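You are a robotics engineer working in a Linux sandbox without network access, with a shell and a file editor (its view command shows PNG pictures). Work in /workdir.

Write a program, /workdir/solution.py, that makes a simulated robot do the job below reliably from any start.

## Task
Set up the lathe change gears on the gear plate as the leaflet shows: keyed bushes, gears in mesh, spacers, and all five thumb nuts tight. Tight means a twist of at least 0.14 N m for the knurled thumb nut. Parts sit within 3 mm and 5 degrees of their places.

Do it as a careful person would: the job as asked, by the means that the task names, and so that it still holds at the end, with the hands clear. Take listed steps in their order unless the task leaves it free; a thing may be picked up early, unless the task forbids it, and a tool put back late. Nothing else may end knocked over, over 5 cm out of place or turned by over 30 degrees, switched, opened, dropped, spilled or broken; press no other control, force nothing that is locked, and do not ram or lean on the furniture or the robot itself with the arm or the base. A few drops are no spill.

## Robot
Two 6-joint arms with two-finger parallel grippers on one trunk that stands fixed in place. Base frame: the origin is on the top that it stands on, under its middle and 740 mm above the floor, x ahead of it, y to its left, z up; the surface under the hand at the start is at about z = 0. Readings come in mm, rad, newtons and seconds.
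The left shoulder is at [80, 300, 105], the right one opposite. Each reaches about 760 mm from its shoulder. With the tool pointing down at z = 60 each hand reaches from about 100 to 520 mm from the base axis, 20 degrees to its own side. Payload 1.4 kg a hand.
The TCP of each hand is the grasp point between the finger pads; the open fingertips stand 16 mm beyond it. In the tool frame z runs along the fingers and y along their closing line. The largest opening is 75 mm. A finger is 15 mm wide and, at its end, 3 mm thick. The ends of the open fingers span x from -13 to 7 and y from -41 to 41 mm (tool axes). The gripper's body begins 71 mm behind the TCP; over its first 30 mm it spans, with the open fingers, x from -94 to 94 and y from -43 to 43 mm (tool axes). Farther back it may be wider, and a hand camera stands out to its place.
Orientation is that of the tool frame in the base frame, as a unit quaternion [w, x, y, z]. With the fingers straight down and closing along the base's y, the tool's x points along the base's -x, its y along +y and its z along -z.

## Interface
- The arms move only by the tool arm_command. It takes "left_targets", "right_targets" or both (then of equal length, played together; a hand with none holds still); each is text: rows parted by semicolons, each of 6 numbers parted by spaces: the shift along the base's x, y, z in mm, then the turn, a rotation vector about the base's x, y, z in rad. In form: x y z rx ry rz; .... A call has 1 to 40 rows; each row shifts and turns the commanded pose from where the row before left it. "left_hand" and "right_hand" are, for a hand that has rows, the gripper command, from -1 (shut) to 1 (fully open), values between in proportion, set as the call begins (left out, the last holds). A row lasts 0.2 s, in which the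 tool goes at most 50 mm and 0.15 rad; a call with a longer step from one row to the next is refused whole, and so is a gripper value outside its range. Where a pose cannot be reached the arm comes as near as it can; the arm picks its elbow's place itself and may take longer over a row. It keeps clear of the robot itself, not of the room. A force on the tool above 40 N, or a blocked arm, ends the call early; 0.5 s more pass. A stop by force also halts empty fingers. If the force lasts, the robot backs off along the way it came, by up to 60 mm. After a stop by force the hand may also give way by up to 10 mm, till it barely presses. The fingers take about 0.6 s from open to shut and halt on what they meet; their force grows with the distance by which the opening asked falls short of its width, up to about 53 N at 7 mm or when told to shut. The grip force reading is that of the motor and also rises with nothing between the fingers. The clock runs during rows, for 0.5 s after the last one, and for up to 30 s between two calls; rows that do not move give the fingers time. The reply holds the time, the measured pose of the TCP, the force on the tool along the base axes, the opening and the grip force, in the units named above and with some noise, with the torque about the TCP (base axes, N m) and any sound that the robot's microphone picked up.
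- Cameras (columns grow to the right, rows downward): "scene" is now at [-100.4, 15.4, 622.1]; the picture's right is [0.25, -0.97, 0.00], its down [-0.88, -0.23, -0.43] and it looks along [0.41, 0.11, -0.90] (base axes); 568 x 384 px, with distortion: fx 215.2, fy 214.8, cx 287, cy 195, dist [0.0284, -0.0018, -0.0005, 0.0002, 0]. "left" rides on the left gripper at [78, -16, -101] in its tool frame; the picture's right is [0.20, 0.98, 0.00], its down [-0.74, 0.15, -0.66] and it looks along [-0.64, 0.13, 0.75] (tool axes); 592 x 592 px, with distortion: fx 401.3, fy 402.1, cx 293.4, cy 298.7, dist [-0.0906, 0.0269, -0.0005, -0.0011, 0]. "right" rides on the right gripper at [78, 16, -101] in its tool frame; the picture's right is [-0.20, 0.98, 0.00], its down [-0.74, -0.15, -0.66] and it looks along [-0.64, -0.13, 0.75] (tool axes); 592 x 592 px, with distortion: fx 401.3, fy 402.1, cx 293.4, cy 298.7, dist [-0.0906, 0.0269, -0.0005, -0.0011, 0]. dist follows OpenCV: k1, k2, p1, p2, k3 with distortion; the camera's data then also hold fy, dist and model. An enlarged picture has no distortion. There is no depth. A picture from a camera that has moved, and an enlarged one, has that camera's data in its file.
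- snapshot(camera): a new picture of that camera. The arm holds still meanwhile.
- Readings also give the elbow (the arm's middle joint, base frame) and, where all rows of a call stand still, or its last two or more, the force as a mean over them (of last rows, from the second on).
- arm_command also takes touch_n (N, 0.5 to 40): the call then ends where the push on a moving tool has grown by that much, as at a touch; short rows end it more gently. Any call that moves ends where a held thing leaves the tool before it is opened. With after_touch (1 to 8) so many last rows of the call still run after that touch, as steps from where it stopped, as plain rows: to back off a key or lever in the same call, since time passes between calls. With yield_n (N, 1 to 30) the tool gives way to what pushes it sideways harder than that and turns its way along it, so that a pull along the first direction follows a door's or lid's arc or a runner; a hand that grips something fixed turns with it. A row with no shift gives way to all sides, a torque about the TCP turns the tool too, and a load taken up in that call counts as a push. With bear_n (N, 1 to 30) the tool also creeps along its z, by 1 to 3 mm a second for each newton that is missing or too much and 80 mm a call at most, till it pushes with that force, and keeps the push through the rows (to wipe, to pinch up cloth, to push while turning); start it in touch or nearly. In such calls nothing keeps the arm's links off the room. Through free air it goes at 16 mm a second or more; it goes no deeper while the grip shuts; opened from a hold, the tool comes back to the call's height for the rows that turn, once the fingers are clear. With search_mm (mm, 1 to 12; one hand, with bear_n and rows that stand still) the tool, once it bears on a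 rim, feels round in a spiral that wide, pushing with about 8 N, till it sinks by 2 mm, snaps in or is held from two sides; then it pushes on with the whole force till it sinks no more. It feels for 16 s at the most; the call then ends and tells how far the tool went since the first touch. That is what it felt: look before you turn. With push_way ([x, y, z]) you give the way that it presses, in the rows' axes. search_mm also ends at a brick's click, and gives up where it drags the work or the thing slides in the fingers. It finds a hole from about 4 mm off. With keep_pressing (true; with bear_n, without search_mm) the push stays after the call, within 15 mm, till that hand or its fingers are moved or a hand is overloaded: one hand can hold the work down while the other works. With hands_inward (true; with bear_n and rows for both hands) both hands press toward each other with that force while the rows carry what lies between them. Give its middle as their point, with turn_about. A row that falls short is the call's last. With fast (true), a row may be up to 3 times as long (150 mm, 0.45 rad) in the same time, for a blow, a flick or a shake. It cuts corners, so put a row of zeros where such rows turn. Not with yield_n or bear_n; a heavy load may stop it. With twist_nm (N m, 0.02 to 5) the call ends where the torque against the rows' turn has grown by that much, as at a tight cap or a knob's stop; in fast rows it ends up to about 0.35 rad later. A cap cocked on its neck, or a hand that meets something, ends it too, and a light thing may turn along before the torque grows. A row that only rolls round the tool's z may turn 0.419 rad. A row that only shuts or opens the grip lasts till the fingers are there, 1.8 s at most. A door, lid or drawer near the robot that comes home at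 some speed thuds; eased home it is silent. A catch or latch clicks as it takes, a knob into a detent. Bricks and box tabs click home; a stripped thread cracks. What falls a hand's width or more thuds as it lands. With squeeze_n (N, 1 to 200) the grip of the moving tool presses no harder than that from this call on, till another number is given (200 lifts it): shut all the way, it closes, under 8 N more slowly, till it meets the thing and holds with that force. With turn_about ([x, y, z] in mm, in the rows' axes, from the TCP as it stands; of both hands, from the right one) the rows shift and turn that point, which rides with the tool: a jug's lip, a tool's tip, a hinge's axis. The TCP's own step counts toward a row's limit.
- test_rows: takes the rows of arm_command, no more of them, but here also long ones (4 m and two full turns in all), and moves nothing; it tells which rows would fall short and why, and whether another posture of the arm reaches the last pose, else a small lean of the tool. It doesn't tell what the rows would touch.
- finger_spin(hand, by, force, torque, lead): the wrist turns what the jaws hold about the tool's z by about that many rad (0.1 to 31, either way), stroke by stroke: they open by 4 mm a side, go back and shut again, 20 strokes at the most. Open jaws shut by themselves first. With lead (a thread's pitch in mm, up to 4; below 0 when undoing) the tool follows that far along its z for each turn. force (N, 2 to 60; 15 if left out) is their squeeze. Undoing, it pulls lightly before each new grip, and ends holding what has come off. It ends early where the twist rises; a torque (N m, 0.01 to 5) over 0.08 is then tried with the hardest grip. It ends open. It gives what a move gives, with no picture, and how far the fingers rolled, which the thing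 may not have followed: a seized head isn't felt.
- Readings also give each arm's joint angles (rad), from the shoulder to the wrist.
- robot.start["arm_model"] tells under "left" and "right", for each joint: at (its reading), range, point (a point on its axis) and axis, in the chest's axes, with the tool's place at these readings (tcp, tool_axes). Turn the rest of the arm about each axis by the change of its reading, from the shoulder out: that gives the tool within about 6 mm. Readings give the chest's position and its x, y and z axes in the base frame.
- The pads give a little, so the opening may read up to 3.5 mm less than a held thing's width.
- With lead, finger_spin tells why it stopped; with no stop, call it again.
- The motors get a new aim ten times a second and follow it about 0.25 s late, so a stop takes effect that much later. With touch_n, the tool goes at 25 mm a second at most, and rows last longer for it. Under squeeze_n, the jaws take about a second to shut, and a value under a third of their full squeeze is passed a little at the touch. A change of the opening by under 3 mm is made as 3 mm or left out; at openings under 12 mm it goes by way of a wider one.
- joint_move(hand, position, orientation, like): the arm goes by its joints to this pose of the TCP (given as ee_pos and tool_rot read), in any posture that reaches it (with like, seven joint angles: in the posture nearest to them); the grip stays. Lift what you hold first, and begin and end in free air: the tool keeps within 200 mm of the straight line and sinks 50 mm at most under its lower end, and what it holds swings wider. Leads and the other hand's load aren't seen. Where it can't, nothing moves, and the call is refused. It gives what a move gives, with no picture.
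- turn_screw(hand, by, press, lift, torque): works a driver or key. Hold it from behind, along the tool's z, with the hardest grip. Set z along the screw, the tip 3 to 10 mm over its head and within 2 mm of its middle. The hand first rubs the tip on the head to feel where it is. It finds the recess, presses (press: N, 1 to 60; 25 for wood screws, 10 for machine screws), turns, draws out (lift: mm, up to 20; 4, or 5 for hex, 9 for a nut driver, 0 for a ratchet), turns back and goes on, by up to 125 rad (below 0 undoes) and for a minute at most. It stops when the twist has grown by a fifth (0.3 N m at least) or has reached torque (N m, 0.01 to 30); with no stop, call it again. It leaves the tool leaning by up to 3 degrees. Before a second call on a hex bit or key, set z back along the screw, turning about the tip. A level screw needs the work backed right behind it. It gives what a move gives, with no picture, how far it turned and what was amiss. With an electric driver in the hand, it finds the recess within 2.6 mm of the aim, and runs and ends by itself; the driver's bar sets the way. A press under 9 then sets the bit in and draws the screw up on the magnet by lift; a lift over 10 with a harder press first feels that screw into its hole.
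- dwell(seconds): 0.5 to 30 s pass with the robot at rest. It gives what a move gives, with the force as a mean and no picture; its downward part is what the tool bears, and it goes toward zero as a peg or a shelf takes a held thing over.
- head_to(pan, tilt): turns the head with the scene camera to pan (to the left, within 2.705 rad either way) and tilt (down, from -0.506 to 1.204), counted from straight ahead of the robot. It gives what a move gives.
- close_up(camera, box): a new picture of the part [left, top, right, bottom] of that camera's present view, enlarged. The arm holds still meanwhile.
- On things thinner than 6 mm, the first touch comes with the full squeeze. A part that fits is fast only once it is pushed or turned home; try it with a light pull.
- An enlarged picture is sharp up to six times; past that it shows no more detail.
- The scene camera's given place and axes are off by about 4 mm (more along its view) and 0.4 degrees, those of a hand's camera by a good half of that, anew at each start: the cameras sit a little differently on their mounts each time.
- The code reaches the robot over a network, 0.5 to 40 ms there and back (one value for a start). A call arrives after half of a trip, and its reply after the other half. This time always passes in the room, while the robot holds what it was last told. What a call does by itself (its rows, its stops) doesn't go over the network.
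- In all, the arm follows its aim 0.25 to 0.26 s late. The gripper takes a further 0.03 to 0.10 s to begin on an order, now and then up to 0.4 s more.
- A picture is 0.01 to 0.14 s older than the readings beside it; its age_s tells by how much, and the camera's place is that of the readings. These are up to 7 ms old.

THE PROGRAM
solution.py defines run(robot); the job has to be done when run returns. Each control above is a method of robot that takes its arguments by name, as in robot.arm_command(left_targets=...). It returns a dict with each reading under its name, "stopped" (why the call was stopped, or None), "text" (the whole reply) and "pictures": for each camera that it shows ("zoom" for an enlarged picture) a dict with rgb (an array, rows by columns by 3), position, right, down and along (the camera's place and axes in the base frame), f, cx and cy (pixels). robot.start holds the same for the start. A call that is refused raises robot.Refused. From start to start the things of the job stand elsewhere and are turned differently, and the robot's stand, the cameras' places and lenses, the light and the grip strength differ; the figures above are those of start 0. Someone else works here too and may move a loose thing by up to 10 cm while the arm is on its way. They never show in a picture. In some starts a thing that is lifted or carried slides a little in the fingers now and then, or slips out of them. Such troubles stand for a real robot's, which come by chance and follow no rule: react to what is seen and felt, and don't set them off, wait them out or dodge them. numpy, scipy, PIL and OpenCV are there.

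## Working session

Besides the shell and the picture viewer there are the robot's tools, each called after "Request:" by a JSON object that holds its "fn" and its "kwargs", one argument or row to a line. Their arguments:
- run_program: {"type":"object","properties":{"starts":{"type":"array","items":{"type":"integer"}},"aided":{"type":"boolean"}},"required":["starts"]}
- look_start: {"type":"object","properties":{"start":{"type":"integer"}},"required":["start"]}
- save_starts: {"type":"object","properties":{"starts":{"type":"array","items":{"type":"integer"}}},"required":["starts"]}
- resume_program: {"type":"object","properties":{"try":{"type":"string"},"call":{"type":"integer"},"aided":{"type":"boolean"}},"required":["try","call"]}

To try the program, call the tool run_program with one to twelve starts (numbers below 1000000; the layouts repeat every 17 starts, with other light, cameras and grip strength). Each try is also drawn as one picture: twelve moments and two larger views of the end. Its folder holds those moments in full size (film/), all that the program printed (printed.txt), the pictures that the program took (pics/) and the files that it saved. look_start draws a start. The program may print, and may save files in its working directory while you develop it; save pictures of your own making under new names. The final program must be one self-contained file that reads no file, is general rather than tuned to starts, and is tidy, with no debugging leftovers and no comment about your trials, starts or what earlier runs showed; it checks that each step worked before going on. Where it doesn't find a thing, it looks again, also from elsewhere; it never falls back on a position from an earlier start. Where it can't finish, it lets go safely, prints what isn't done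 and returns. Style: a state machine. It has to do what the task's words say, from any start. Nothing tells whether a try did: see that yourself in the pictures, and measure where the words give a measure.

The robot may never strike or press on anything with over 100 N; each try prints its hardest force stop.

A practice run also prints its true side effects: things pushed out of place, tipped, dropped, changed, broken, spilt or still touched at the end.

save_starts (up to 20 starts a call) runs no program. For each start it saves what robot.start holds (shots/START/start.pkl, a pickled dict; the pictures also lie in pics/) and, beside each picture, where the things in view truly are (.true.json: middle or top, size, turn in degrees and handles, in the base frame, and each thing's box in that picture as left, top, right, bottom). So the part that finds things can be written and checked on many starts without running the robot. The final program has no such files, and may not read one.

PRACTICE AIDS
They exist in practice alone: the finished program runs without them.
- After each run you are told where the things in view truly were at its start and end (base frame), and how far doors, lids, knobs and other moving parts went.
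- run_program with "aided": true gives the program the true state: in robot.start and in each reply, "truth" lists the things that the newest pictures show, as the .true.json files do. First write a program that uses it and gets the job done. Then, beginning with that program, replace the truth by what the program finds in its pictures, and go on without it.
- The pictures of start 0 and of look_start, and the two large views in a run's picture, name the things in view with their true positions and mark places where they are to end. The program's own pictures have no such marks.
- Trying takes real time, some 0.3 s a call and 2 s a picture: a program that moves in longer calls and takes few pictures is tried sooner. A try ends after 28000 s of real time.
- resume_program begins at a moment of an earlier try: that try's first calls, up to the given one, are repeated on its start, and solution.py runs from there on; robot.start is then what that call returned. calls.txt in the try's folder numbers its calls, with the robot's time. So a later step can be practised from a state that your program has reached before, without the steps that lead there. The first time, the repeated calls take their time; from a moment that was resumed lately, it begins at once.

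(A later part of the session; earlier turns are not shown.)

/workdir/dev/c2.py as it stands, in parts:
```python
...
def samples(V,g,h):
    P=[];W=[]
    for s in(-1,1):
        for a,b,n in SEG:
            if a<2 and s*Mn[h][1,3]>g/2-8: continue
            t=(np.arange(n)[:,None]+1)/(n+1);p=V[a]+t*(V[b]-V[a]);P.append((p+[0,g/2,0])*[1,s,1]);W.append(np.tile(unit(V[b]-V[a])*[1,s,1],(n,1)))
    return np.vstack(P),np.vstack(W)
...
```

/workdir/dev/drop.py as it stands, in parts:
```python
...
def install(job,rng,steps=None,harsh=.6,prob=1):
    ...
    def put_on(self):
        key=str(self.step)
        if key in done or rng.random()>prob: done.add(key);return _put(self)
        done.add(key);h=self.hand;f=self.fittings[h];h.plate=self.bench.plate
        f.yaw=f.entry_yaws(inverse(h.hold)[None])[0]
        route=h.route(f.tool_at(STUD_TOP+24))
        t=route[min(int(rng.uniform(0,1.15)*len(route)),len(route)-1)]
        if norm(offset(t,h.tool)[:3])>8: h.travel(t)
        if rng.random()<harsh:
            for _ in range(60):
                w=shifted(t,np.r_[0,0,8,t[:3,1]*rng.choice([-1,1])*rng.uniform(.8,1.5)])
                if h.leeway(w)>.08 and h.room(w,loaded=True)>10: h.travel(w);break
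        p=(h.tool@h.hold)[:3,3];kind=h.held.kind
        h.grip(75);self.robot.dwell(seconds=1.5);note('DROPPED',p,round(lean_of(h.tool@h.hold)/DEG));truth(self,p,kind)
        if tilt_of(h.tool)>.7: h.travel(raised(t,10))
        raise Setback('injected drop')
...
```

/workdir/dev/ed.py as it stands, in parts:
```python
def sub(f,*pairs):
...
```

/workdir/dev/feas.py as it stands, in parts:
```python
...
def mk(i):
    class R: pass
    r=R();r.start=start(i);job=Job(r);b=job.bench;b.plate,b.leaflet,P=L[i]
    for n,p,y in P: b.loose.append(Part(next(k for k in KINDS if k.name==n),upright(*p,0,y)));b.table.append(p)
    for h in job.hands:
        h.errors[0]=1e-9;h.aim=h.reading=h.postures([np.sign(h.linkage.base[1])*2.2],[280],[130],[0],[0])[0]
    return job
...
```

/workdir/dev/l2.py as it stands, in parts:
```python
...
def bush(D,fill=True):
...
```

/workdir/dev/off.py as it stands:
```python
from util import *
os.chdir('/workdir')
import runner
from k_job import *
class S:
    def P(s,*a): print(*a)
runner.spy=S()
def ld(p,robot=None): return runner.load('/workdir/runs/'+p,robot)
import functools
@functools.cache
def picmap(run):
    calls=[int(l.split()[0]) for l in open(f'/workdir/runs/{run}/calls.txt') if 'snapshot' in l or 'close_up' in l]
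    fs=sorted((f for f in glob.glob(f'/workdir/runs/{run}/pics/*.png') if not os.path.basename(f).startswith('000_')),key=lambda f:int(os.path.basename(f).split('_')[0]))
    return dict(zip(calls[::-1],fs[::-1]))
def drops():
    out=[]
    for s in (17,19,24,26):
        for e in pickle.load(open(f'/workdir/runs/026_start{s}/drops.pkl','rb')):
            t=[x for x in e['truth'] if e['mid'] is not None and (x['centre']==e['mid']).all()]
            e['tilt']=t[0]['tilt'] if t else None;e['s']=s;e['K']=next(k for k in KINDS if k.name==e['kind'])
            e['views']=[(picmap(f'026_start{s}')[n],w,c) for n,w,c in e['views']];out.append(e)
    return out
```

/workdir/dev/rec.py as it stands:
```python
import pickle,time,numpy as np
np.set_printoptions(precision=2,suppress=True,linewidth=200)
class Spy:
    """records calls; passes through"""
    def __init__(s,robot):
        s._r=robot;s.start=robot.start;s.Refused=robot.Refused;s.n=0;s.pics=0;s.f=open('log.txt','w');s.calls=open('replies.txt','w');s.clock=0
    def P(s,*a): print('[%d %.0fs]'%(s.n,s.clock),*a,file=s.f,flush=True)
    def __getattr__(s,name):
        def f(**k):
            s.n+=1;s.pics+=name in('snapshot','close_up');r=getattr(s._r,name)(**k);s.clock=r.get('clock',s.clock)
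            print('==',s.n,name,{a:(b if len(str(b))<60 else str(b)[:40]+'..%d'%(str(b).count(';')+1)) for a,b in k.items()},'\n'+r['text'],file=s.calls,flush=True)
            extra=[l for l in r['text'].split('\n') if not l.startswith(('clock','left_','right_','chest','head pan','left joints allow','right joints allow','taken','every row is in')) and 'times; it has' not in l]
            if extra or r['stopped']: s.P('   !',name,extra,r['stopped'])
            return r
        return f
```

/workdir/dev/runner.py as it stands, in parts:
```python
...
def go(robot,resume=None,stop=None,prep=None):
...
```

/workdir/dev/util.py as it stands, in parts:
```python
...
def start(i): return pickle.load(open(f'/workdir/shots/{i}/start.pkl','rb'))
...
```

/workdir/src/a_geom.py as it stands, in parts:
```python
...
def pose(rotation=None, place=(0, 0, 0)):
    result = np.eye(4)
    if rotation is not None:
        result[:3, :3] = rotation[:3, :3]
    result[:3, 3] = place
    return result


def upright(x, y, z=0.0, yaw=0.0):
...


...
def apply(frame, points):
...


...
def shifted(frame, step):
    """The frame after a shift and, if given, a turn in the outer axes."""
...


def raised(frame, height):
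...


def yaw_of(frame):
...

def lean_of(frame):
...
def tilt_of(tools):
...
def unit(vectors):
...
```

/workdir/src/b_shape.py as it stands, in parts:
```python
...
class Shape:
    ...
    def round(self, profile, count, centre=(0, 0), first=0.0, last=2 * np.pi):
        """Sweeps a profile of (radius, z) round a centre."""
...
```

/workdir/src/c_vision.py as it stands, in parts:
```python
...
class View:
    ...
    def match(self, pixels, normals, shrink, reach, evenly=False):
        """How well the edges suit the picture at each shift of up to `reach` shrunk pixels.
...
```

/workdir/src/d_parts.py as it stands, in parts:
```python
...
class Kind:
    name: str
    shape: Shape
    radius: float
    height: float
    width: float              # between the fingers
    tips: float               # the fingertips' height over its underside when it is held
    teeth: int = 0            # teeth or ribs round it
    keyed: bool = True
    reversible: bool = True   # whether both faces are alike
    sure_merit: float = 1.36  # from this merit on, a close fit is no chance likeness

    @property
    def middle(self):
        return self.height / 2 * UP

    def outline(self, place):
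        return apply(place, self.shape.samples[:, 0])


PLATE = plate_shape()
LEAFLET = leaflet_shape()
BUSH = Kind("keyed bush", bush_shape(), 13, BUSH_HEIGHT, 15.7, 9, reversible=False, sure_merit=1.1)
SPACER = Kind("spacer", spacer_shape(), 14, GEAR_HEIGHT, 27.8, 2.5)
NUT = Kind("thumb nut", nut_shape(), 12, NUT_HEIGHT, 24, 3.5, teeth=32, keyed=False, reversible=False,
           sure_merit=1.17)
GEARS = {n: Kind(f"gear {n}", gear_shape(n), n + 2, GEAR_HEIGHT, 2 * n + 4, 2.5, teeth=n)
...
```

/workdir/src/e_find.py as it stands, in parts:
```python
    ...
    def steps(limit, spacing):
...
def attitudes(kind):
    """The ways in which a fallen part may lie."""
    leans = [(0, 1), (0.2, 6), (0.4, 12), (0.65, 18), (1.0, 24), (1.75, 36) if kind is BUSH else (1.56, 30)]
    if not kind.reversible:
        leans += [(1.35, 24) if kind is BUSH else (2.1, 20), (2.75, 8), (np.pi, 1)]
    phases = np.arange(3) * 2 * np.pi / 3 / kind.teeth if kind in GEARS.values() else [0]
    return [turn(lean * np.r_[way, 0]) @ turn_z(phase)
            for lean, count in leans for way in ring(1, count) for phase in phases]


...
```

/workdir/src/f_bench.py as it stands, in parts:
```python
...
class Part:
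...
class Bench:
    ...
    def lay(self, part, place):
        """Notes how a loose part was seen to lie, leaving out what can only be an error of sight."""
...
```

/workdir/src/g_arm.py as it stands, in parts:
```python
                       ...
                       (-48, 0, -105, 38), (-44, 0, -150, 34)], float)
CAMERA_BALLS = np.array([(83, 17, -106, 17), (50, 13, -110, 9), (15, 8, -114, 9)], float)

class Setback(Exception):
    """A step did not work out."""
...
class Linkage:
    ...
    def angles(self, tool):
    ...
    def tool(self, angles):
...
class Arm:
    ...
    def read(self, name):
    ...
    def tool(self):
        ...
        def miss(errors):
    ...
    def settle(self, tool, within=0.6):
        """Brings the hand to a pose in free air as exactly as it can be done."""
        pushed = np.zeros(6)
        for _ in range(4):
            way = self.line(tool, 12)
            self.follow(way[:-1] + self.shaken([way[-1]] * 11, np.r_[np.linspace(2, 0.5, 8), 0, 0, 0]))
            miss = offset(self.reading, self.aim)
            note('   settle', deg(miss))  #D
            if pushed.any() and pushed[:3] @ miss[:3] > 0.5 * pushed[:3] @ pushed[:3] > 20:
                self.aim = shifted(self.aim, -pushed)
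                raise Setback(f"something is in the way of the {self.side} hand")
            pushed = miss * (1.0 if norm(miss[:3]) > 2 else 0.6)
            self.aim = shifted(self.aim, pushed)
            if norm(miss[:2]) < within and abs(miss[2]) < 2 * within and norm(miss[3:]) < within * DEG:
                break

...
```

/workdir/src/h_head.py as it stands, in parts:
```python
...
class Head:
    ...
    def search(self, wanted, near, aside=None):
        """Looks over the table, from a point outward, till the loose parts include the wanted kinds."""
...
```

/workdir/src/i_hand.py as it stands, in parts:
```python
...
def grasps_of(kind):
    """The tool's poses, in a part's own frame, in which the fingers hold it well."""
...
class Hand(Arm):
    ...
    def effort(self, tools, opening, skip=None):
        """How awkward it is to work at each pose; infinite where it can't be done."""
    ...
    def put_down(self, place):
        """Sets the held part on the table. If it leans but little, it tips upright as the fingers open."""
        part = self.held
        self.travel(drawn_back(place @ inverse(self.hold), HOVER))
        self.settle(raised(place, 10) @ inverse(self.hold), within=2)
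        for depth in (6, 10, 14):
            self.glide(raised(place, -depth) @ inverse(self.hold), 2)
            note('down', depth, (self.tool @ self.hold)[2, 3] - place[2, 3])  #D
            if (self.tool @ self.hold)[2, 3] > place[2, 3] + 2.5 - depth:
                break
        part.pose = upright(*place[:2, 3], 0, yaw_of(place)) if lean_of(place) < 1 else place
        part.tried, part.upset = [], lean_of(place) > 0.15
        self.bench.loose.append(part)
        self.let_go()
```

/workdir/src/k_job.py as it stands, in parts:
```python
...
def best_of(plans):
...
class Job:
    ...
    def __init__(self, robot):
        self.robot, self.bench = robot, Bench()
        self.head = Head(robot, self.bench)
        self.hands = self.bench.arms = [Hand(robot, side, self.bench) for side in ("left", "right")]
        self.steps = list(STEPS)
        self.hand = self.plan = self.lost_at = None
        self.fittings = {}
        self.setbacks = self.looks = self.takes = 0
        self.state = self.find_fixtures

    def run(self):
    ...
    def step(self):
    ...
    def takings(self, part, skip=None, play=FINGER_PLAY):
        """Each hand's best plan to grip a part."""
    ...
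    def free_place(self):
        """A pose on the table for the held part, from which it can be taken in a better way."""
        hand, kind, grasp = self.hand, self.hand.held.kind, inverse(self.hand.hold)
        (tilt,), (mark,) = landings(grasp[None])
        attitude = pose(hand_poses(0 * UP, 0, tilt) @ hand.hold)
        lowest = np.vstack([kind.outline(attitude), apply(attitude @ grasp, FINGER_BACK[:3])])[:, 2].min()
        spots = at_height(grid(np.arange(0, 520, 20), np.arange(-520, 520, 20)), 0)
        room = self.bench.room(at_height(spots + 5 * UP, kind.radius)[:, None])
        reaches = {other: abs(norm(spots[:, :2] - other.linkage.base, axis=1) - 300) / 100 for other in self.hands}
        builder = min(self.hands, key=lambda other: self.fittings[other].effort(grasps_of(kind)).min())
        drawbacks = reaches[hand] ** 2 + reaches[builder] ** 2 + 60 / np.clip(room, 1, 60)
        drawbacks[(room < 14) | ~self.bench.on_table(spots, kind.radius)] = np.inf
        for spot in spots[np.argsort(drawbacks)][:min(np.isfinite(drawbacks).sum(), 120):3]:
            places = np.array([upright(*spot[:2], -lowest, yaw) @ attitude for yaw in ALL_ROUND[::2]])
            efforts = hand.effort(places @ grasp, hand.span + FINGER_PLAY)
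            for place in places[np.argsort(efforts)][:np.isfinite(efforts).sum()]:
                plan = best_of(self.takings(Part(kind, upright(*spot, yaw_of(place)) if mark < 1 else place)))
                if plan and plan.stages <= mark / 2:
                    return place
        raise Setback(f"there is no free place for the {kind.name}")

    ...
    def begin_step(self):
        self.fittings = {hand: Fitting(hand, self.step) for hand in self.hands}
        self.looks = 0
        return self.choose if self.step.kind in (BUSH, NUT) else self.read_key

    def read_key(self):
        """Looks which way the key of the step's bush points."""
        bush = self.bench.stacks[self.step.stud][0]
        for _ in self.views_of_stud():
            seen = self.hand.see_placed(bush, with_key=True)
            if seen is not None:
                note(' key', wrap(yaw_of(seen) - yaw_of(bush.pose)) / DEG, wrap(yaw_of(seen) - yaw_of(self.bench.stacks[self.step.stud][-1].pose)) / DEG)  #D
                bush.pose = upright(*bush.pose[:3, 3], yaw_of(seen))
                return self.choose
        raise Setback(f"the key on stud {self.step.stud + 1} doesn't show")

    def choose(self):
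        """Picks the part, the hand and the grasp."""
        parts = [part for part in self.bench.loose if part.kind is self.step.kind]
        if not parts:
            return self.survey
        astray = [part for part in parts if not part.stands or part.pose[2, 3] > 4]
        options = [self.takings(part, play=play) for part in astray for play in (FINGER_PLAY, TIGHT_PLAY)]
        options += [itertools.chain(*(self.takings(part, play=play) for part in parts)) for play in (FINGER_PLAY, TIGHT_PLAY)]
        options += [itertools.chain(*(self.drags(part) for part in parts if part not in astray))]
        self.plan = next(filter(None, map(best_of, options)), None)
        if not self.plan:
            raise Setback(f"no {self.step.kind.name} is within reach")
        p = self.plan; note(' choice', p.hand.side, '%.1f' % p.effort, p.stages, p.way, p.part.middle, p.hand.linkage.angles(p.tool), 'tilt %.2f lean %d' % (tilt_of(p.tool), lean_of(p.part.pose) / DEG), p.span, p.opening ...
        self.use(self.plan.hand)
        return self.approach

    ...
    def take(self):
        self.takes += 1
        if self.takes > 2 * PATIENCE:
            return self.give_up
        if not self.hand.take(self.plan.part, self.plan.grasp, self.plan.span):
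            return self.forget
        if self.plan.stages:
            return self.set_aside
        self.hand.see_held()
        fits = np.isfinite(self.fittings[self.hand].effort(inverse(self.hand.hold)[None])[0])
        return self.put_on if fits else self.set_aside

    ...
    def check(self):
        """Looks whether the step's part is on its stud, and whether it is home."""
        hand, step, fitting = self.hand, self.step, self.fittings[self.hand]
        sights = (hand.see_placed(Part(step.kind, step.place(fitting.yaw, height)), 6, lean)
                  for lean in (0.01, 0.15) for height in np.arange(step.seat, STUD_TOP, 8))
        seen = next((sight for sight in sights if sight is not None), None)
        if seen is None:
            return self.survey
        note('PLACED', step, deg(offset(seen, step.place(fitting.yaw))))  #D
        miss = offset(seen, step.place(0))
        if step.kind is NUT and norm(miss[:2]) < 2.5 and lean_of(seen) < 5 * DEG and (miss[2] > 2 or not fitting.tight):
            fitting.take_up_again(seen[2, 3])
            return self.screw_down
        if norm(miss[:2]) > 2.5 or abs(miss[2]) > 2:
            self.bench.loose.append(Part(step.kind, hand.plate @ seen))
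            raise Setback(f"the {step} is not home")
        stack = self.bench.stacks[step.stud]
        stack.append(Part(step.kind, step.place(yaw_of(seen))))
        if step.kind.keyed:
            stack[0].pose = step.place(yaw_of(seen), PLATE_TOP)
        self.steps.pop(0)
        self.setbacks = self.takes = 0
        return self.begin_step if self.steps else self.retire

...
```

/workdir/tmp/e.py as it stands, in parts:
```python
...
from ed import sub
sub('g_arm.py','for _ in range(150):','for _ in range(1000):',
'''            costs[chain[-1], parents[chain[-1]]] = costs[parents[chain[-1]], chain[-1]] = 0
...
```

View /workdir/runs/027_start26/film/04_222s.png

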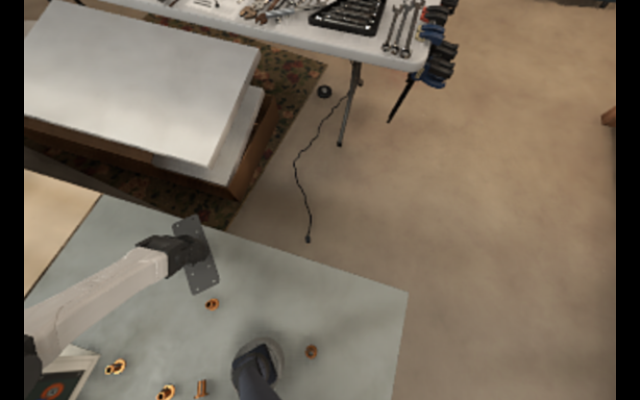

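```bash
cd /workdir/dev; cat > t_.py <<'E'
import glob,re,numpy as np
np.set_printoptions(precision=1,suppress=True,linewidth=150)
n=0
for f in sorted(glob.glob('/workdir/runs/02[2-7]*/log.txt')):
    prev=None
    for l in open(f):
        m=re.match(r'\[(\d+) .*settle \[(.*)\]',l)
        if m:
            k=int(m[1]);v=np.array(m[2].split(),float)[:3]
            if prev is not None and prev[0]==k-1 and np.linalg.norm(prev[1])>2:
                n+=1;p=prev[1];r=p@v/(p@p)
                if r>.45: print(f.split('/')[3],k,p,v,'%.2f'%r)
            prev=(k,v)
print(n)
E
python t_.py; cat feas.py; cat ed.py
```

```text
022_start19 61 [-0.5  0.5 -9.2] [-1.4 -1.1 -4.7] 0.51
024_start17 287 [-0.5 -1.9  2.5] [-0.4 -1.8  2.4] 0.95
024_start17 288 [-0.4 -1.8  2.4] [ 0.3 -1.1  2.3] 0.80
024_start17 289 [ 0.3 -1.1  2.3] [ 0.5 -0.8  2.4] 0.99
024_start17 293 [ 0.9  1.7 -0.7] [ 0.6  1.2 -0.5] 0.70
024_start17 360 [-1.4 -1.9  2.2] [-0.2 -0.9  2.2] 0.65
025_start19 679 [ 1.   0.8 -4.9] [-1.7 -0.  -6.1] 1.10
025_start19 824 [-0.8  0.2 -3.6] [-1.   0.9 -1.8] 0.54
025_start19 829 [ 1.5 -2.   3.1] [ 1.8 -0.1  2.9] 0.74
025_start21 89 [-1.4 -0.6 -1.4] [-1.2 -0.2 -0.2] 0.52
025_start26 126 [-0.1 -0.9  2.2] [ 0.9 -0.8  2.4] 1.04
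025_start26 335 [-0.9  0.1  1.9] [ 1.1 -0.2  2.4] 0.77
026_start19 203 [-0.9 -2.   0.1] [-1.2 -0.7 -0.6] 0.47
026_start19 477 [ 0.5 -0.1  2.1] [0.7 0.3 1.3] 0.65
026_start26 270 [ 1.2 -1.2  8.5] [ 1.  -1.6  7.8] 0.92
026_start26 283 [ 1.  -1.1  9. ] [ 0.3 -1.6  8.3] 0.92
026_start26 296 [ 0.1 -1.   8.9] [ 0.  -1.   8.5] 0.96
027_start19 465 [-1.8  1.3 -4.3] [ 0.5 -0.  -4.5] 0.79
027_start19 471 [-0.6  0.5  2.9] [ 0.  -1.2  6.4] 2.00
027_start19 478 [-0.8 -1.1 -4.3] [ 0.7  2.2 -3.5] 0.60
027_start26 148 [-1.2  0.5 -1.7] [-0.6 -0.2 -1.2] 0.58
027_start26 370 [-1.9 -2.4  3.8] [-1.2 -2.8  3. ] 0.86
027_start26 371 [-1.2 -2.8  3. ] [-1.1 -2.7  2.4] 0.88
027_start26 372 [-1.1 -2.7  2.4] [-1.2 -2.2  3.3] 1.06
027_start26 385 [-1.  -2.2  3.2] [-2.2 -1.6  3.6] 1.07
027_start26 386 [-2.2 -1.6  3.6] [-1.5 -1.9  3.3] 0.90
157
from off import *
L=pickle.load(open('tmp/layouts.pkl','rb'))
def mk(i):
    class R: pass
    r=R();r.start=start(i);job=Job(r);b=job.bench;b.plate,b.leaflet,P=L[i]
    for n,p,y in P: b.loose.append(Part(next(k for k in KINDS if k.name==n),upright(*p,0,y)));b.table.append(p)
    for h in job.hands:
        h.errors[0]=1e-9;h.aim=h.reading=h.postures([np.sign(h.linkage.base[1])*2.2],[280],[130],[0],[0])[0]
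    return job
if __name__=='__main__':
  for i in (map(int,sys.argv[1:]) if sys.argv[1:] else range(17)):
    job=mk(i);b=job.bench;ind=0;T=[]
    for p in b.loose:
        st=next(s for s in STEPS if s.kind is p.kind)
        b.stacks=[[Part(BUSH,STEPS[k].place(0))]*(p.kind is not BUSH) for k in range(5)]
        job.fittings={h:Fitting(h,st) for h in job.hands}
        q=min(job.takings(p),key=lambda o:o.effort);e,h,g,s=q.effort,q.hand,q.grasp,q.straight;ind+=not s;msg=''
        if np.isfinite(e):
            t=time.time()
            try: h.route(drawn_back(p.pose@g,HOVER))
            except Setback: msg='NO ROUTE'
            T.append(time.time()-t)
        if e>9 or msg: print('\n ',p.kind.name,p.pose[:2,3].round(),'%.1f'%e,h.side,'tilt %.2f'%np.arcsin(-g[2,0]),'room %.0f'%h.room((p.pose@g)[None],p.kind.width+14,p)[0],[int(norm(p.pose[:2,3]-a.linkage.base)) for a in job.hands],msg)
    for h in job.hands:
        h.errors[0]=0;V=h.viewpoints(raised(b.plate,PLATE_TOP)[:3,3],125,40)
        if len(V)<3: print('  views',h.side,len(V))
        else:
            try: h.route(V[np.argmin(abs(h.linkage.angles(V)[:,5])+3*V[:,2,2])])
            except Setback: print('  no calib route',h.side)
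    print('^',i,ind,'%.1fs'%max(T),end='; ')
def sub(f,*pairs):
    p='/workdir/src/'+f;s=open(p).read()
    for a,b in zip(pairs[::2],pairs[1::2]):
        if isinstance(a,tuple):
            assert s.count(a[0])==1,(f,a[0],s.count(a[0]));i=s.index(a[0]);j=s.index(a[1],i) if a[1] else len(s);s=s[:i]+b+s[j:]
        else:
            assert s.count(a)==1,(f,a,s.count(a));s=s.replace(a,b)
    open(p,'w').write(s)
```

```bash
cd /workdir; sed -i "s/'taken','every row is in')/'taken','every row is in','stops so far')/" dev/rec.py; ./lg 027_start19 60 1500 | grep -v " see \| plate \|align\|lower\|fallen?\|stroke\|nut at\|tighten\|== \|gripped\|at grasp\|comb\|errors\|mount" | cut -c1-130| head -60; ./lg 027_start26 415 1500 | grep -v " see \| plate \|align\|lower\|fallen?\|stroke\|nut at\|tighten\|== \|gripped\|at grasp\|comb\|errors\|mount\|stops so" | cut -c1-130| head -40
```

```text
[114 140s] choice right 2.7 0 None [296.84 -249.26 13.5 ] [0.08 0.07 1.92 1.15 -0. 0.86] tilt 0.00 lean 0 15.7 29.7
[130 174s] DROPPED [297.5 -88.23 105. ] 59
[133 176s] TRUTH [([272.0, -126.0, 32.0], 102)]
[134 178s] SETBACK injected drop
[242 280s] choice left 6.6 1 None [271.92 -126.48 36.04] [-0.93 0.57 1.25 0.97 -0.67 1.04] tilt 0.74 lean 102 15.7 29.7
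[259 326s] aside [140. 40. 4.69] 22 0.6499999999999999
[262 338s] down 6 2.648542542510109
[266 345s] choice right 3.1 0 None [140. 40. 13.5] [1.46 0.34 1.59 1.21 0. -1.64] tilt 0.00 lean 0 15.7 29.7
[272 363s] choice left 3.4 0 None [135.87 38.29 17.03] [-1.39 0.19 1.77 1.18 -0. 0.69] tilt 0.00 lean 0 15.7 29.7
[306 449s] wiggled [-0.71 -0.32 26.67 0.25 0.24 -0.91]
[315 461s] PLACED bush on stud 1 [0.02 0.06 0.52 0.42 -0.01 0.3 ]
[315 461s] choice right 4.0 0 None [374.64 -507.36 13.5 ] [-0.5 0.56 1.27 1.31 0. -0.87] tilt 0.00 lean 0 15.7 29.7
[319 474s] choice right 3.0 0 None [372.46 -507.3 13.81] [-0.47 0.43 1.47 1.25 0. -1.66] tilt 0.00 lean 0 15.7 29.7
[337 507s] DROPPED [374.56 -214.27 96.84] 61
[340 508s] TRUTH [([521.0, -241.0, 14.0], 0), ([282.0, -274.0, 10.0], 102), ([278.0, -75.0, 36.0], 0)]
[341 512s] SETBACK injected drop
[456 634s] choice left 8.4 1 None [283.13 -275.24 11.96] [-1.12 1.18 0.25 1.16 -0.42 0.59] tilt 0.68 lean 102 15.7 29.7
[475 682s] aside [140. 40. 5.48] 26 0.6499999999999999
[480 699s] down 6 4.694209986521885
[484 706s] choice right 4.0 0 None [140. 40. 13.5] [1.38 0.5 1.36 1.28 0. -0.37] tilt 0.00 lean 0 15.7 29.7
[489 721s] choice right 3.0 0 None [134.3 33.51 16.43] [1.23 0.32 1.61 1.21 -0. 1.59] tilt 0.00 lean 0 15.7 29.7
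[522 779s] PLACED bush on stud 2 [-0.12 0.27 0.5 -0.23 -0.41 -0.54]
[522 779s] choice right 3.9 0 None [476.94 -301.32 7.5 ] [-0.11 0.59 1.25 1.31 -0. 1.68] tilt 0.00 lean 0 24 38.0
[528 787s] SETBACK the nut is not where it was
[543 808s] choice right 3.4 0 None [399.32 -330.5 7.5 ] [-0.22 0.33 1.63 1.18 -0. 1.56] tilt 0.00 lean 0 24 38.0
[548 814s] choice right 3.4 0 None [398.64 -331.63 6.91] [-0.22 0.33 1.63 1.18 -0. 1.55] tilt 0.00 lean 0 24 38.0
[564 838s] DROPPED [390.47 -311.01 60.7 ] 47
[567 839s] TRUTH [([392.0, -319.0, 8.0], 0)]
[568 841s] SETBACK injected drop
[579 857s] choice right 3.4 0 None [391.93 -318.91 7.5 ] [-0.19 0.29 1.68 1.17 -0. 1.63] tilt 0.00 lean 0 24 38.0
[694 1098s] PLACED nut on stud 1 [-0.21 -0.38 1.03 0.17 -0. 0.03]
[698 1102s] key -0.20286591287656378 -0.20286591287656378
[698 1102s] choice right 3.1 0 None [105.72 -28.35 5.5 ] [1.3 0.22 1.78 1.14 -0. 0.72] tilt 0.00 lean 0 54 68.0
[714 1129s] DROPPED [322.91 -94.06 104. ] 45
[717 1130s] TRUTH [([262.0, 12.0, 9.0], 8), ([205.0, -208.0, 6.0], 0), ([146.0, -123.0, 6.0], 0), ([220.0, 48.0, 6.0], 0)]
[718 1133s] SETBACK injected drop
[739 1158s] key -1.1415619850742151 -1.1415619850742151
[739 1158s] choice right 4.2 0 None [264.02 11.1 5.5 ] [1.1 0.48 1.41 1.25 0. -1.28] tilt 0.00 lean 0 54 68.0
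[743 1167s] choice right 1.9 1 None [260.93 12.89 9.49] [1.11 0.48 1.4 1.26 0.01 -1.28] tilt 0.01 lean 7 54 68.0
[755 1188s] aside [340. -400. 0.01] 0 0.1500000000000008
[758 1200s] down 6 -0.6507154519219222
[762 1206s] choice right 3.0 0 None [340. -400. 5.5] [-0.32 0.33 1.63 1.18 0. -0.18] tilt 0.00 lean 0 54 68.0
[781 1242s] wiggled [-0.3 -0.8 50.1 -0.08 0.13 -0.57]
[797 1266s] PLACED gear 25 on stud 2 [0.08 0.65 0.11 0.02 0.08 0.37]
[801 1268s] key -1.647311776885673 -1.647311776885673
[801 1268s] choice right 9.1 1 None [636. -232.54 5.5 ] [0.15 0.91 0.76 0.9 -0.19 0.28] tilt 0.60 lean 0 27.8 41.8
[811 1283s] aside [340. -400. 0.] 0 0.6000000000000005
[814 1293s] down 6 -0.46489708145013614
[818 1300s] choice right 3.7 0 None [340. -400. 5.5] [-0.48 0.23 1.77 1.15 -0. 1.22] tilt 0.00 lean 0 27.8 41.8
[834 1324s] DROPPED [323.18 -88.23 98.95] 47
[837 1325s] TRUTH [([324.0, -91.0, 50.0], 23)]
[838 1328s] SETBACK injected drop
[923 1389s] SETBACK the key on stud 2 doesn't show
[949 1414s] SETBACK the key on stud 2 doesn't show
[975 1438s] SETBACK the key on stud 2 doesn't show
[1001 1463s] SETBACK the key on stud 2 doesn't show
[423 645s] aside [120. -20. 3.89] 18 0.6499999999999999
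[426 657s] down 6 -0.34756875182792024
[430 664s] choice left 3.3 0 None [120. -20. 13.5] [-1.51 0.23 1.73 1.18 -0. 1.77] tilt 0.00 lean 0 15.7 29.7
[436 683s] choice left 3.4 0 None [117.01 -20.53 16.33] [-1.46 0.4 1.49 1.25 -0. 0.51] tilt 0.00 lean 0 15.7 29.7
[439 689s] choice left 2.7 0 None [118.86 -19.73 15.12] [-1.26 0.26 1.69 1.19 0. -1.58] tilt 0.00 lean 0 15.7 29.7
[471 744s] PLACED bush on stud 2 [0.11 0.1 -0.07 -0.06 0.26 0.12]
[471 744s] choice left 3.1 0 None [173.41 54.89 7.5 ] [-1.28 0.14 1.86 1.13 -0. 1.11] tilt 0.00 lean 0 24 38.0
[487 773s] DROPPED [192.04 58.5 73.52] 65
[490 775s] TRUTH []
[491 778s] SETBACK injected drop
[546 811s] choice left 4.8 1 None [183.81 80. 13.83] [-0.78 0.07 1.96 1.23 -0.62 1.79] tilt 0.63 lean 91 24 38.0
[558 830s] aside [160. -20. 3.17] 18 0.6499999999999999
[561 840s] down 6 1.5219049480009343
[565 847s] choice left 3.3 0 None [160. -20. 7.5] [-1.38 0.39 1.54 1.21 -0. 0.99] tilt 0.00 lean 0 24 38.0
[683 1082s] PLACED nut on stud 1 [0.15 -0.12 0.7 -0.09 0.1 0.14]
[687 1086s] key -0.8816602547968005 -0.8816602547968005
[687 1086s] choice left 8.2 1 None [634.57 200.47 5.5 ] [-0.17 0.9 0.78 0.86 -0. 0. ] tilt 0.60 lean 0 54 68.0
[698 1105s] aside [140. 20. 0.] 0 0.6000000000000005
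[701 1116s] down 6 0.5291857096304748
[705 1124s] choice left 2.9 0 None [140. 20. 5.5] [-1.2 0.28 1.7 1.16 0. -0.67] tilt 0.00 lean 0 54 68.0
[719 1144s] DROPPED [364.99 205.95 87.17] 0
[722 1146s] TRUTH [([367.0, 206.0, 50.0], 24), ([466.0, 126.0, 6.0], 0), ([509.0, 254.0, 6.0], 0), ([393.0, 385.0, 6.0], 0)]
[722 1146s] SETBACK injected drop
[735 1150s] PLACED gear 25 on stud 2 [-0.4 0.06 19.4 0.27 24.47 -0.04]
[735 1150s] SETBACK the gear 25 on stud 2 is not home
[761 1174s] SETBACK the key on stud 2 doesn't show
[787 1202s] SETBACK the key on stud 2 doesn't show
[813 1229s] SETBACK the key on stud 2 doesn't show
```

```bash
cd /workdir/dev; cat > t_.py <<'E'
import glob,re,numpy as np
np.set_printoptions(precision=1,suppress=True,linewidth=150)
A=[]
for f in sorted(glob.glob('/workdir/runs/02[2-7]*/log.txt')):
    R={}
    for blk in open(f.replace('log','replies')).read().split('== ')[1:]:
        k=int(blk.split()[0]);side='left' if "'left_targets" in blk else 'right'
        m=re.search(side+r'_wrist_force: (\[.*\])',blk)
        if m: R[k]=np.array(eval(m[1]))
    for l in open(f):
        m=re.match(r'\[(\d+) .*settle \[(.*)\]',l)
        if m and int(m[1]) in R:
            k=int(m[1]);v=np.array(m[2].split(),float)[:3];A.append(np.linalg.norm(R[k]))
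            if A[-1]>5: print(f.split('/')[3],k,v,R[k])
print(len(A),np.percentile(A,[50,90,99]))
E
python t_.py
```

```text
023_start19 64 [-2.1 -0.6 -8.9] [-6.1  0.5 -0.9]
024_start17 311 [ 1.6 -0.6 -0.5] [ 1.8 -2.1  4.2]
024_start17 360 [-0.2 -0.9  2.2] [ 0.9 -0.9  5.1]
025_start19 360 [-0.8  0.5 -2.1] [-5.2  4.1 -3.8]
025_start19 677 [ 1.  -0.7  5.1] [-7.4  0.8 -0.9]
025_start19 752 [-0.4  0.3  1.4] [-5.   1.3 -1.5]
025_start19 808 [-0.2 -0.1  3.8] [-8.3  1.1  0.5]
025_start20 160 [-2.3  1.8 -3.3] [4.9 3.3 1. ]
025_start20 240 [ 1.4 -0.9 -0.5] [ 5.5 -1.5  0.3]
025_start20 301 [ 0.3 -0.3  2.5] [-4.4  3.7 -2.5]
025_start21 368 [-0.2 -0.7 -6. ] [-5.  -0.2 -0.7]
025_start21 369 [-0.  -0.1 -1.6] [ 6.9  0.  -0.5]
025_start21 438 [-1.4  0.2 -3.6] [ 5.  -0.6  0.5]
025_start21 532 [ 0.3 -1.4 -0.3] [-4.8 -2.5 -0.1]
025_start21 534 [-0.3  0.5 -1.4] [6.7 2.5 0.6]
025_start24 253 [-1.5  2.3 -5.4] [-1.   2.9 -4.1]
025_start26 330 [ 0.6 -0.4 -0.1] [ 5.  -0.8  1.1]
025_start33 528 [-0.3 -0.5 -4.2] [5.2 1.6 0.3]
025_start33 1176 [0.1 0.3 1.1] [-3.2 -3.6 -2.7]
026_start19 109 [0.6 0.2 0.9] [-5.1 -1.  -1. ]
026_start26 270 [ 1.  -1.6  7.8] [ 0.4 -1.5  5.1]
026_start26 283 [ 0.3 -1.6  8.3] [2.4 0.2 5.9]
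026_start26 296 [ 0.  -1.   8.5] [ 1.2 -2.5  7.7]
026_start26 355 [-0.2  0.5 -4.5] [4.7 2.3 0.6]
027_start19 463 [ 0.4 -0.2  4.5] [  5.8 -10.9   2.3]
027_start19 465 [ 0.5 -0.  -4.5] [ 2.1 -5.1  1. ]
027_start19 473 [ 0.4 -0.1  3.8] [-3.4  7.3 -0.8]
027_start26 369 [-1.9 -2.4  3.8] [0.8 2.7 7.8]
027_start26 370 [-1.2 -2.8  3. ] [ 1.8  0.4 14.7]
027_start26 371 [-1.1 -2.7  2.4] [ 0.7  0.  21.2]
027_start26 372 [-1.2 -2.2  3.3] [ 1.8  0.2 30.1]
027_start26 384 [-1.  -2.2  3.2] [-0.2  1.   4.9]
027_start26 385 [-2.2 -1.6  3.6] [ 0.9  1.1 13.5]
027_start26 386 [-1.5 -1.9  3.3] [ 0.7  0.2 19.4]
027_start26 696 [-0.1 -0.6 -1.2] [-4.9  1.1 -1.8]
1662 [1.4 2.9 6.1]
```

```bash
cd /workdir/dev; cat > t_.py <<'E'
from ed import sub
sub('d_parts.py','''    sure_merit: float = 1.36  # from this merit on, a close fit is no chance likeness
''','''    sure_merit: float = 1.36  # from this merit on, a close fit is no chance likeness
    side_lean: float = 90 * DEG       # when it lies on its side
''','''        return apply(place, self.shape.samples[:, 0])
''','''        return apply(place, self.shape.samples[:, 0])

    def resting(self, place):
        """The pose in which it comes to lie when it is let go on the table in this one."""
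        lean = lean_of(place)
        tipping = min((rest - lean for rest in (0, self.side_lean, np.pi)), key=abs)
        place = shifted(place, np.r_[0, 0, 0, tipping * unit(np.cross(UP, place[:3, 2]))])
        return raised(place, -self.outline(place)[:, 2].min())
''','''15.7, 9, reversible=False, sure_merit=1.1)''','''15.7, 9, reversible=False, sure_merit=1.1,
            side_lean=102 * DEG)''')
sub('e_find.py','(1.75, 36) if kind is BUSH else (1.56, 30)]','(kind.side_lean - 0.02, 36)]')
sub('g_arm.py','(83, 17, -106, 17)','(83, 17, -106, 24)',
'''            if pushed.any() and pushed[:3] @ miss[:3] > 0.5 * pushed[:3] @ pushed[:3] > 20:
''','''            stuck = pushed[:3] @ miss[:3] > 0.5 * pushed[:3] @ pushed[:3] > 0
            if stuck and (norm(pushed[:3]) > 6.3 or unit(miss[:3]) @ self.read("wrist_force") > 8):
''')
sub('i_hand.py','''        part.pose = upright(*place[:2, 3], 0, yaw_of(place)) if lean_of(place) < 1 else place
        part.tried, part.upset = [], lean_of(place) > 0.15
''','''        part.pose, part.tried, part.upset = part.kind.resting(place), [], lean_of(place) > 0.15
''')
sub('k_job.py',('''            for place in places[np.argsort(efforts)][:np.isfinite(efforts).sum()]:''','''        raise Setback(f"there is no free place'''),
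'''            choices = []
            for k in np.argsort(efforts)[:np.isfinite(efforts).sum()]:
                plan = best_of(self.takings(Part(kind, kind.resting(places[k]))))
                if plan and plan.stages <= mark / 2:
                    choices.append((efforts[k] + plan.effort, k))
            if choices:
                return places[min(choices)[1]]
''',
'''        self.setbacks = self.looks = self.takes = 0
        self.state''','''        self.setbacks = self.looks = self.takes = 0
        self.key_known = False
        self.state''',
'''        self.looks = 0
        return self.choose if self.step.kind in (BUSH, NUT) else self.read_key
''','''        self.looks, self.key_known = 0, self.step.kind in (BUSH, NUT)
        return self.choose
''',
'''                bush.pose = upright(*bush.pose[:3, 3], yaw_of(seen))
''','''                bush.pose, self.key_known = upright(*bush.pose[:3, 3], yaw_of(seen)), True
''',
'''            raise Setback(f"no {self.step.kind.name} is within reach")
''','''            raise Setback(f"no {self.step.kind.name} is within reach")
        if not self.key_known and self.plan.part not in astray:
            return self.read_key
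''',
'''        if self.plan.stages:
''','''        if self.plan.stages or not self.key_known:
''',
'''            self.bench.loose.append(Part(step.kind, hand.plate @ seen))
''','''            self.bench.lay(Part(step.kind, hand.plate @ seen), hand.plate @ seen)
''')
E
python t_.py; sed -i 's/q.straight/not q.stages/' feas.py; python feas.py
cat > t_.py <<'E'
from off import *
for p in ('027_start17/st/183_set_aside.pkl','027_start24/st/147_set_aside.pkl','027_start26/st/348_set_aside.pkl','027_start26/st/184_set_aside.pkl','027_start26/st/698_set_aside.pkl'):
    j=ld(p);t=time.time();pl=j.free_place();k=j.hand.held.kind
    q=best_of(j.takings(Part(k,k.resting(pl))))
    print(pl[:3,3].round(),round(lean_of(pl)/DEG),'%.1fs'%(time.time()-t),q.hand.side,'%.1f'%q.effort,q.stages,q.hand.linkage.angles(q.tool).round(2),'%.2f'%tilt_of(q.tool),k.resting(pl)[:3,3].round(1))
E
python t_.py
```

```text
^ 0 5 0.3s; ^ 1 6 0.3s; 
  spacer [ 809. -327.] inf left tilt 0.00 room 61 [976, 749] 

  spacer [ 723. -389.] 11.2 right tilt 0.82 room 4 [956, 668] 

  keyed bush [ 649. -516.] 12.3 right tilt 0.72 room 25 [1006, 627] 
^ 2 8 1.1s; 
  spacer [ 715. -283.] 10.5 right tilt 0.82 room 4 [876, 655] 
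^ 3 7 1.6s; 
  gear 22 [750. 365.] inf left tilt 0.00 room 74 [693, 958] 

  gear 27 [692. 533.] inf left tilt 0.00 room 74 [673, 1045] 
^ 4 7 1.1s; 
  spacer [169. 216.] inf left tilt 0.00 room -10 [137, 527] 
  views left 2
^ 5 4 0.3s; ^ 6 5 0.2s; 
  spacer [ 700. -244.] 10.3 right tilt 0.82 room 4 [839, 642] 
^ 7 4 0.8s; ^ 8 6 0.2s; 
  gear 20 [614. 608.] 9.4 left tilt 0.72 room 18 [633, 1063] 

  gear 28 [702. 384.] 9.8 left tilt 0.72 room 18 [647, 938] 
^ 9 6 1.5s; 
  spacer [ 587. -599.] 9.0 right tilt 0.72 room 18 [1042, 606] 
^ 10 6 0.3s; 
  keyed bush [103. 192.] 10.9 left tilt -0.45 room 2 [116, 493] 
^ 11 3 0.2s; ^ 12 5 0.3s; 
  gear 25 [720. 432.] inf left tilt 0.00 room 36 [673, 985] 

  gear 27 [678. 256.] 9.0 left tilt 0.72 room 18 [619, 831] 
^ 13 6 1.1s; ^ 14 5 0.2s; 
  keyed bush [220.  33.] inf left tilt 0.00 room -3 [311, 369] 
^ 15 3 0.3s; 
  gear 26 [704. 443.] 10.1 left tilt 0.82 room 4 [659, 983] 
^ 16 2 0.7s; [280. 500.  13.] 92 0.5s left 5.2 1 [ 1.24  0.5   1.68  1.29 -0.58 -1.02] 0.65 [280.  500.   13.4]
[ 320. -440.   13.] 92 0.5s right 4.9 1 [-1.04  0.34  1.9   1.09  0.63  1.25] 0.65 [ 320.  -440.    13.4]
[120. -20.  13.] 92 0.4s right 5.0 1 [ 1.04 -0.18  2.28  0.62  0.63 -0.92] 0.74 [120.  -20.   13.4]
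[120.   0.   6.] 30 0.4s left 3.0 0 [-1.48  0.3   1.64  1.2  -0.    0.81] 0.00 [120.   0.   0.]
[140.  20.   0.] 0 1.3s left 2.9 0 [-1.21  0.29  1.69  1.16  0.   -0.55] 0.00 [140.  20.   0.]
```

```bash
cd /workdir/dev; cat > seq.py <<'E'
from feas import *
import g_arm
for i in (map(int,sys.argv[1:]) if sys.argv[1:] else range(17)):
    job=mk(i);b=job.bench;job.use=lambda h:setattr(job,'hand',h);out=[]
    runner.spy.P=lambda *a:None
    while job.steps:
        job.begin_step();job.key_known=True;st=job.step
        try: job.choose()
        except Setback as e: print(i,st,'FAIL',e);b.loose.remove(next(p for p in b.loose if p.kind is st.kind))
        else:
            q=job.plan;b.loose.remove(q.part)
            room=q.hand.room(q.tool[None],q.opening,q.part)[0]
            if q.effort>8.5 or room<5 or q.opening-q.span<10: print(' ',i,st,q.part.pose[:2,3].round(),'%.1f'%q.effort,q.hand.side,'tilt %.2f room %.0f'%(tilt_of(q.tool),room),q.opening-q.span,q.way)
        f=job.fittings[job.hand]
        if st.kind is BUSH:
            f=min(job.fittings.values(),key=lambda f:f.effort(grasps_of(BUSH)).min());yaw=f.headings[0]-np.pi-yaw_of(b.plate)
        else: yaw=yaw_of(b.stacks[st.stud][0].pose)
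        b.stacks[st.stud].append(Part(st.kind,st.place(yaw)));job.steps.pop(0)
E
python seq.py
```

```text
Traceback (most recent call last):
  File "/workdir/dev/seq.py", line 11, in <module>
    q=job.plan;b.loose.remove(q.part)
               ~~~~~~~~~~~~~~^^^^^^^^
ValueError: list.remove(x): x not in list
```

```bash
cd /workdir/dev; python - <<'E'
s=open('seq.py').read()
s=s.replace("        try: job.choose()\n","        try:\n            if job.choose()==job.survey: raise KeyError\n        except KeyError: print(i,st,'absent')\n")
open('seq.py','w').write(s)
E
python seq.py
```

```text
0 thumb nut on stud 2 absent
0 thumb nut on stud 3 absent
0 thumb nut on stud 4 absent
0 thumb nut on stud 5 absent
1 gear 24 on stud 3 absent
1 gear 22 on stud 1 absent
1 thumb nut on stud 4 absent
1 thumb nut on stud 5 absent
  2 keyed bush on stud 5 [ 649. -516.] 12.2 right tilt 0.72 room 25 14.0 None
  2 spacer on stud 1 [ 634. -231.] 8.9 right tilt 0.60 room 34 13.999999999999996 None
  2 spacer on stud 2 [ 723. -389.] 11.6 right tilt 0.82 room 4 13.999999999999996 None
  2 spacer on stud 5 [ 809. -327.] 32.6 right tilt 1.15 room 32 56.0 [-100.    0.    0.]
  2 thumb nut on stud 5 [ 622. -376.] 8.6 right tilt 0.60 room 36 14.0 None
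  3 keyed bush on stud 5 [ 672. -381.] 8.5 right tilt 0.72 room 25 14.0 None
  3 spacer on stud 5 [ 715. -283.] 10.9 right tilt 0.82 room 4 13.999999999999996 None
  3 thumb nut on stud 5 [ 637. -464.] 8.9 right tilt 0.60 room 36 14.0 None
  4 gear 22 on stud 1 [750. 365.] 22.8 left tilt 0.85 room 54 56.0 [-100.    0.    0.]
  4 gear 27 on stud 5 [692. 533.] 20.4 left tilt 0.75 room 60 56.0 [-86.6 -50.    0. ]
  4 thumb nut on stud 4 [  56. -165.] 6.7 right tilt 0.15 room 4 14.0 None
  4 thumb nut on stud 5 [142. 248.] 7.0 left tilt 0.30 room 5 14.0 None
5 gear 28 on stud 4 absent
  5 gear 26 on stud 3 [101. 436.] 4.5 left tilt 0.00 room 2 14.0 None
  5 spacer on stud 5 [169. 216.] 9.0 left tilt 0.60 room 1 5.9999999999999964 None
5 thumb nut on stud 3 absent
5 thumb nut on stud 4 absent
5 thumb nut on stud 5 absent
6 gear 22 on stud 1 absent
6 thumb nut on stud 3 absent
6 thumb nut on stud 4 absent
6 thumb nut on stud 5 absent
  7 gear 26 on stud 3 [ 109. -151.] 4.9 right tilt 0.15 room 2 14.0 None
  7 spacer on stud 5 [ 700. -244.] 10.6 right tilt 0.82 room 4 13.999999999999996 None
8 gear 24 on stud 3 absent
8 thumb nut on stud 3 absent
8 thumb nut on stud 4 absent
8 thumb nut on stud 5 absent
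  9 gear 20 on stud 4 [614. 608.] 9.2 left tilt 0.72 room 18 14.0 None
  9 gear 28 on stud 4 [702. 384.] 9.7 left tilt 0.72 room 18 14.0 None
  10 keyed bush on stud 2 [ 307. -303.] 3.8 right tilt 0.00 room 5 14.0 None
  10 spacer on stud 5 [ 587. -599.] 9.4 right tilt 0.72 room 18 13.999999999999996 None
  10 thumb nut on stud 5 [ 632. -225.] 8.6 right tilt 0.60 room 16 14.0 None
  11 keyed bush on stud 5 [103. 192.] 11.1 left tilt 0.45 room 2 14.0 None
11 gear 24 on stud 3 absent
11 thumb nut on stud 3 absent
11 thumb nut on stud 4 absent
11 thumb nut on stud 5 absent
12 thumb nut on stud 2 absent
12 thumb nut on stud 3 absent
12 thumb nut on stud 4 absent
12 thumb nut on stud 5 absent
  13 gear 25 on stud 2 [720. 432.] 21.8 left tilt 0.75 room 30 56.0 [-34.64 -20.     0.  ]
  13 gear 27 on stud 5 [678. 256.] 8.8 left tilt 0.72 room 18 14.0 None
  13 spacer on stud 2 [-91. -40.] 8.2 right tilt 0.15 room 4 13.999999999999996 None
  13 spacer on stud 5 [   7. -187.] 7.9 right tilt 0.45 room 3 13.999999999999996 None
14 gear 22 on stud 1 absent
14 gear 27 on stud 5 absent
14 thumb nut on stud 4 absent
14 thumb nut on stud 5 absent
  15 keyed bush on stud 5 [220.  33.] 8.5 right tilt 0.82 room 1 6.0 None
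15 gear 22 on stud 1 absent
15 thumb nut on stud 3 absent
15 thumb nut on stud 4 absent
15 thumb nut on stud 5 absent
  16 keyed bush on stud 5 [143. 244.] 7.3 left tilt 0.15 room 5 14.0 None
  16 gear 26 on stud 3 [704. 443.] 10.2 left tilt 0.82 room 4 14.0 None
```

```bash
cd /workdir; sed -i 's/rng.random()>prob:/rng.random()>(prob(self.step) if callable(prob) else prob):/' dev/drop.py; cat > solution.py <<'E'
import sys; sys.path[:0]=['/workdir/dev']
import runner, drop
from k_job import *
def run(robot):
    rng=np.random.default_rng(int(abs(robot.start['left_ee_pos'][0])*10+abs(robot.start['left_ee_pos'][2])*1000))
    runner.go(robot,stop=lambda j:j.setbacks>=6,prep=lambda j:drop.install(j,rng,None,.5,lambda s:.9 if s.kind is NUT else .15))
E
ls tmp/stop 2>/dev/null; df -h /workdir | tail -1; du -sh runs
```

```text
/dev/vda        252G  3.9G   78G   5% /
2.4G	runs
```

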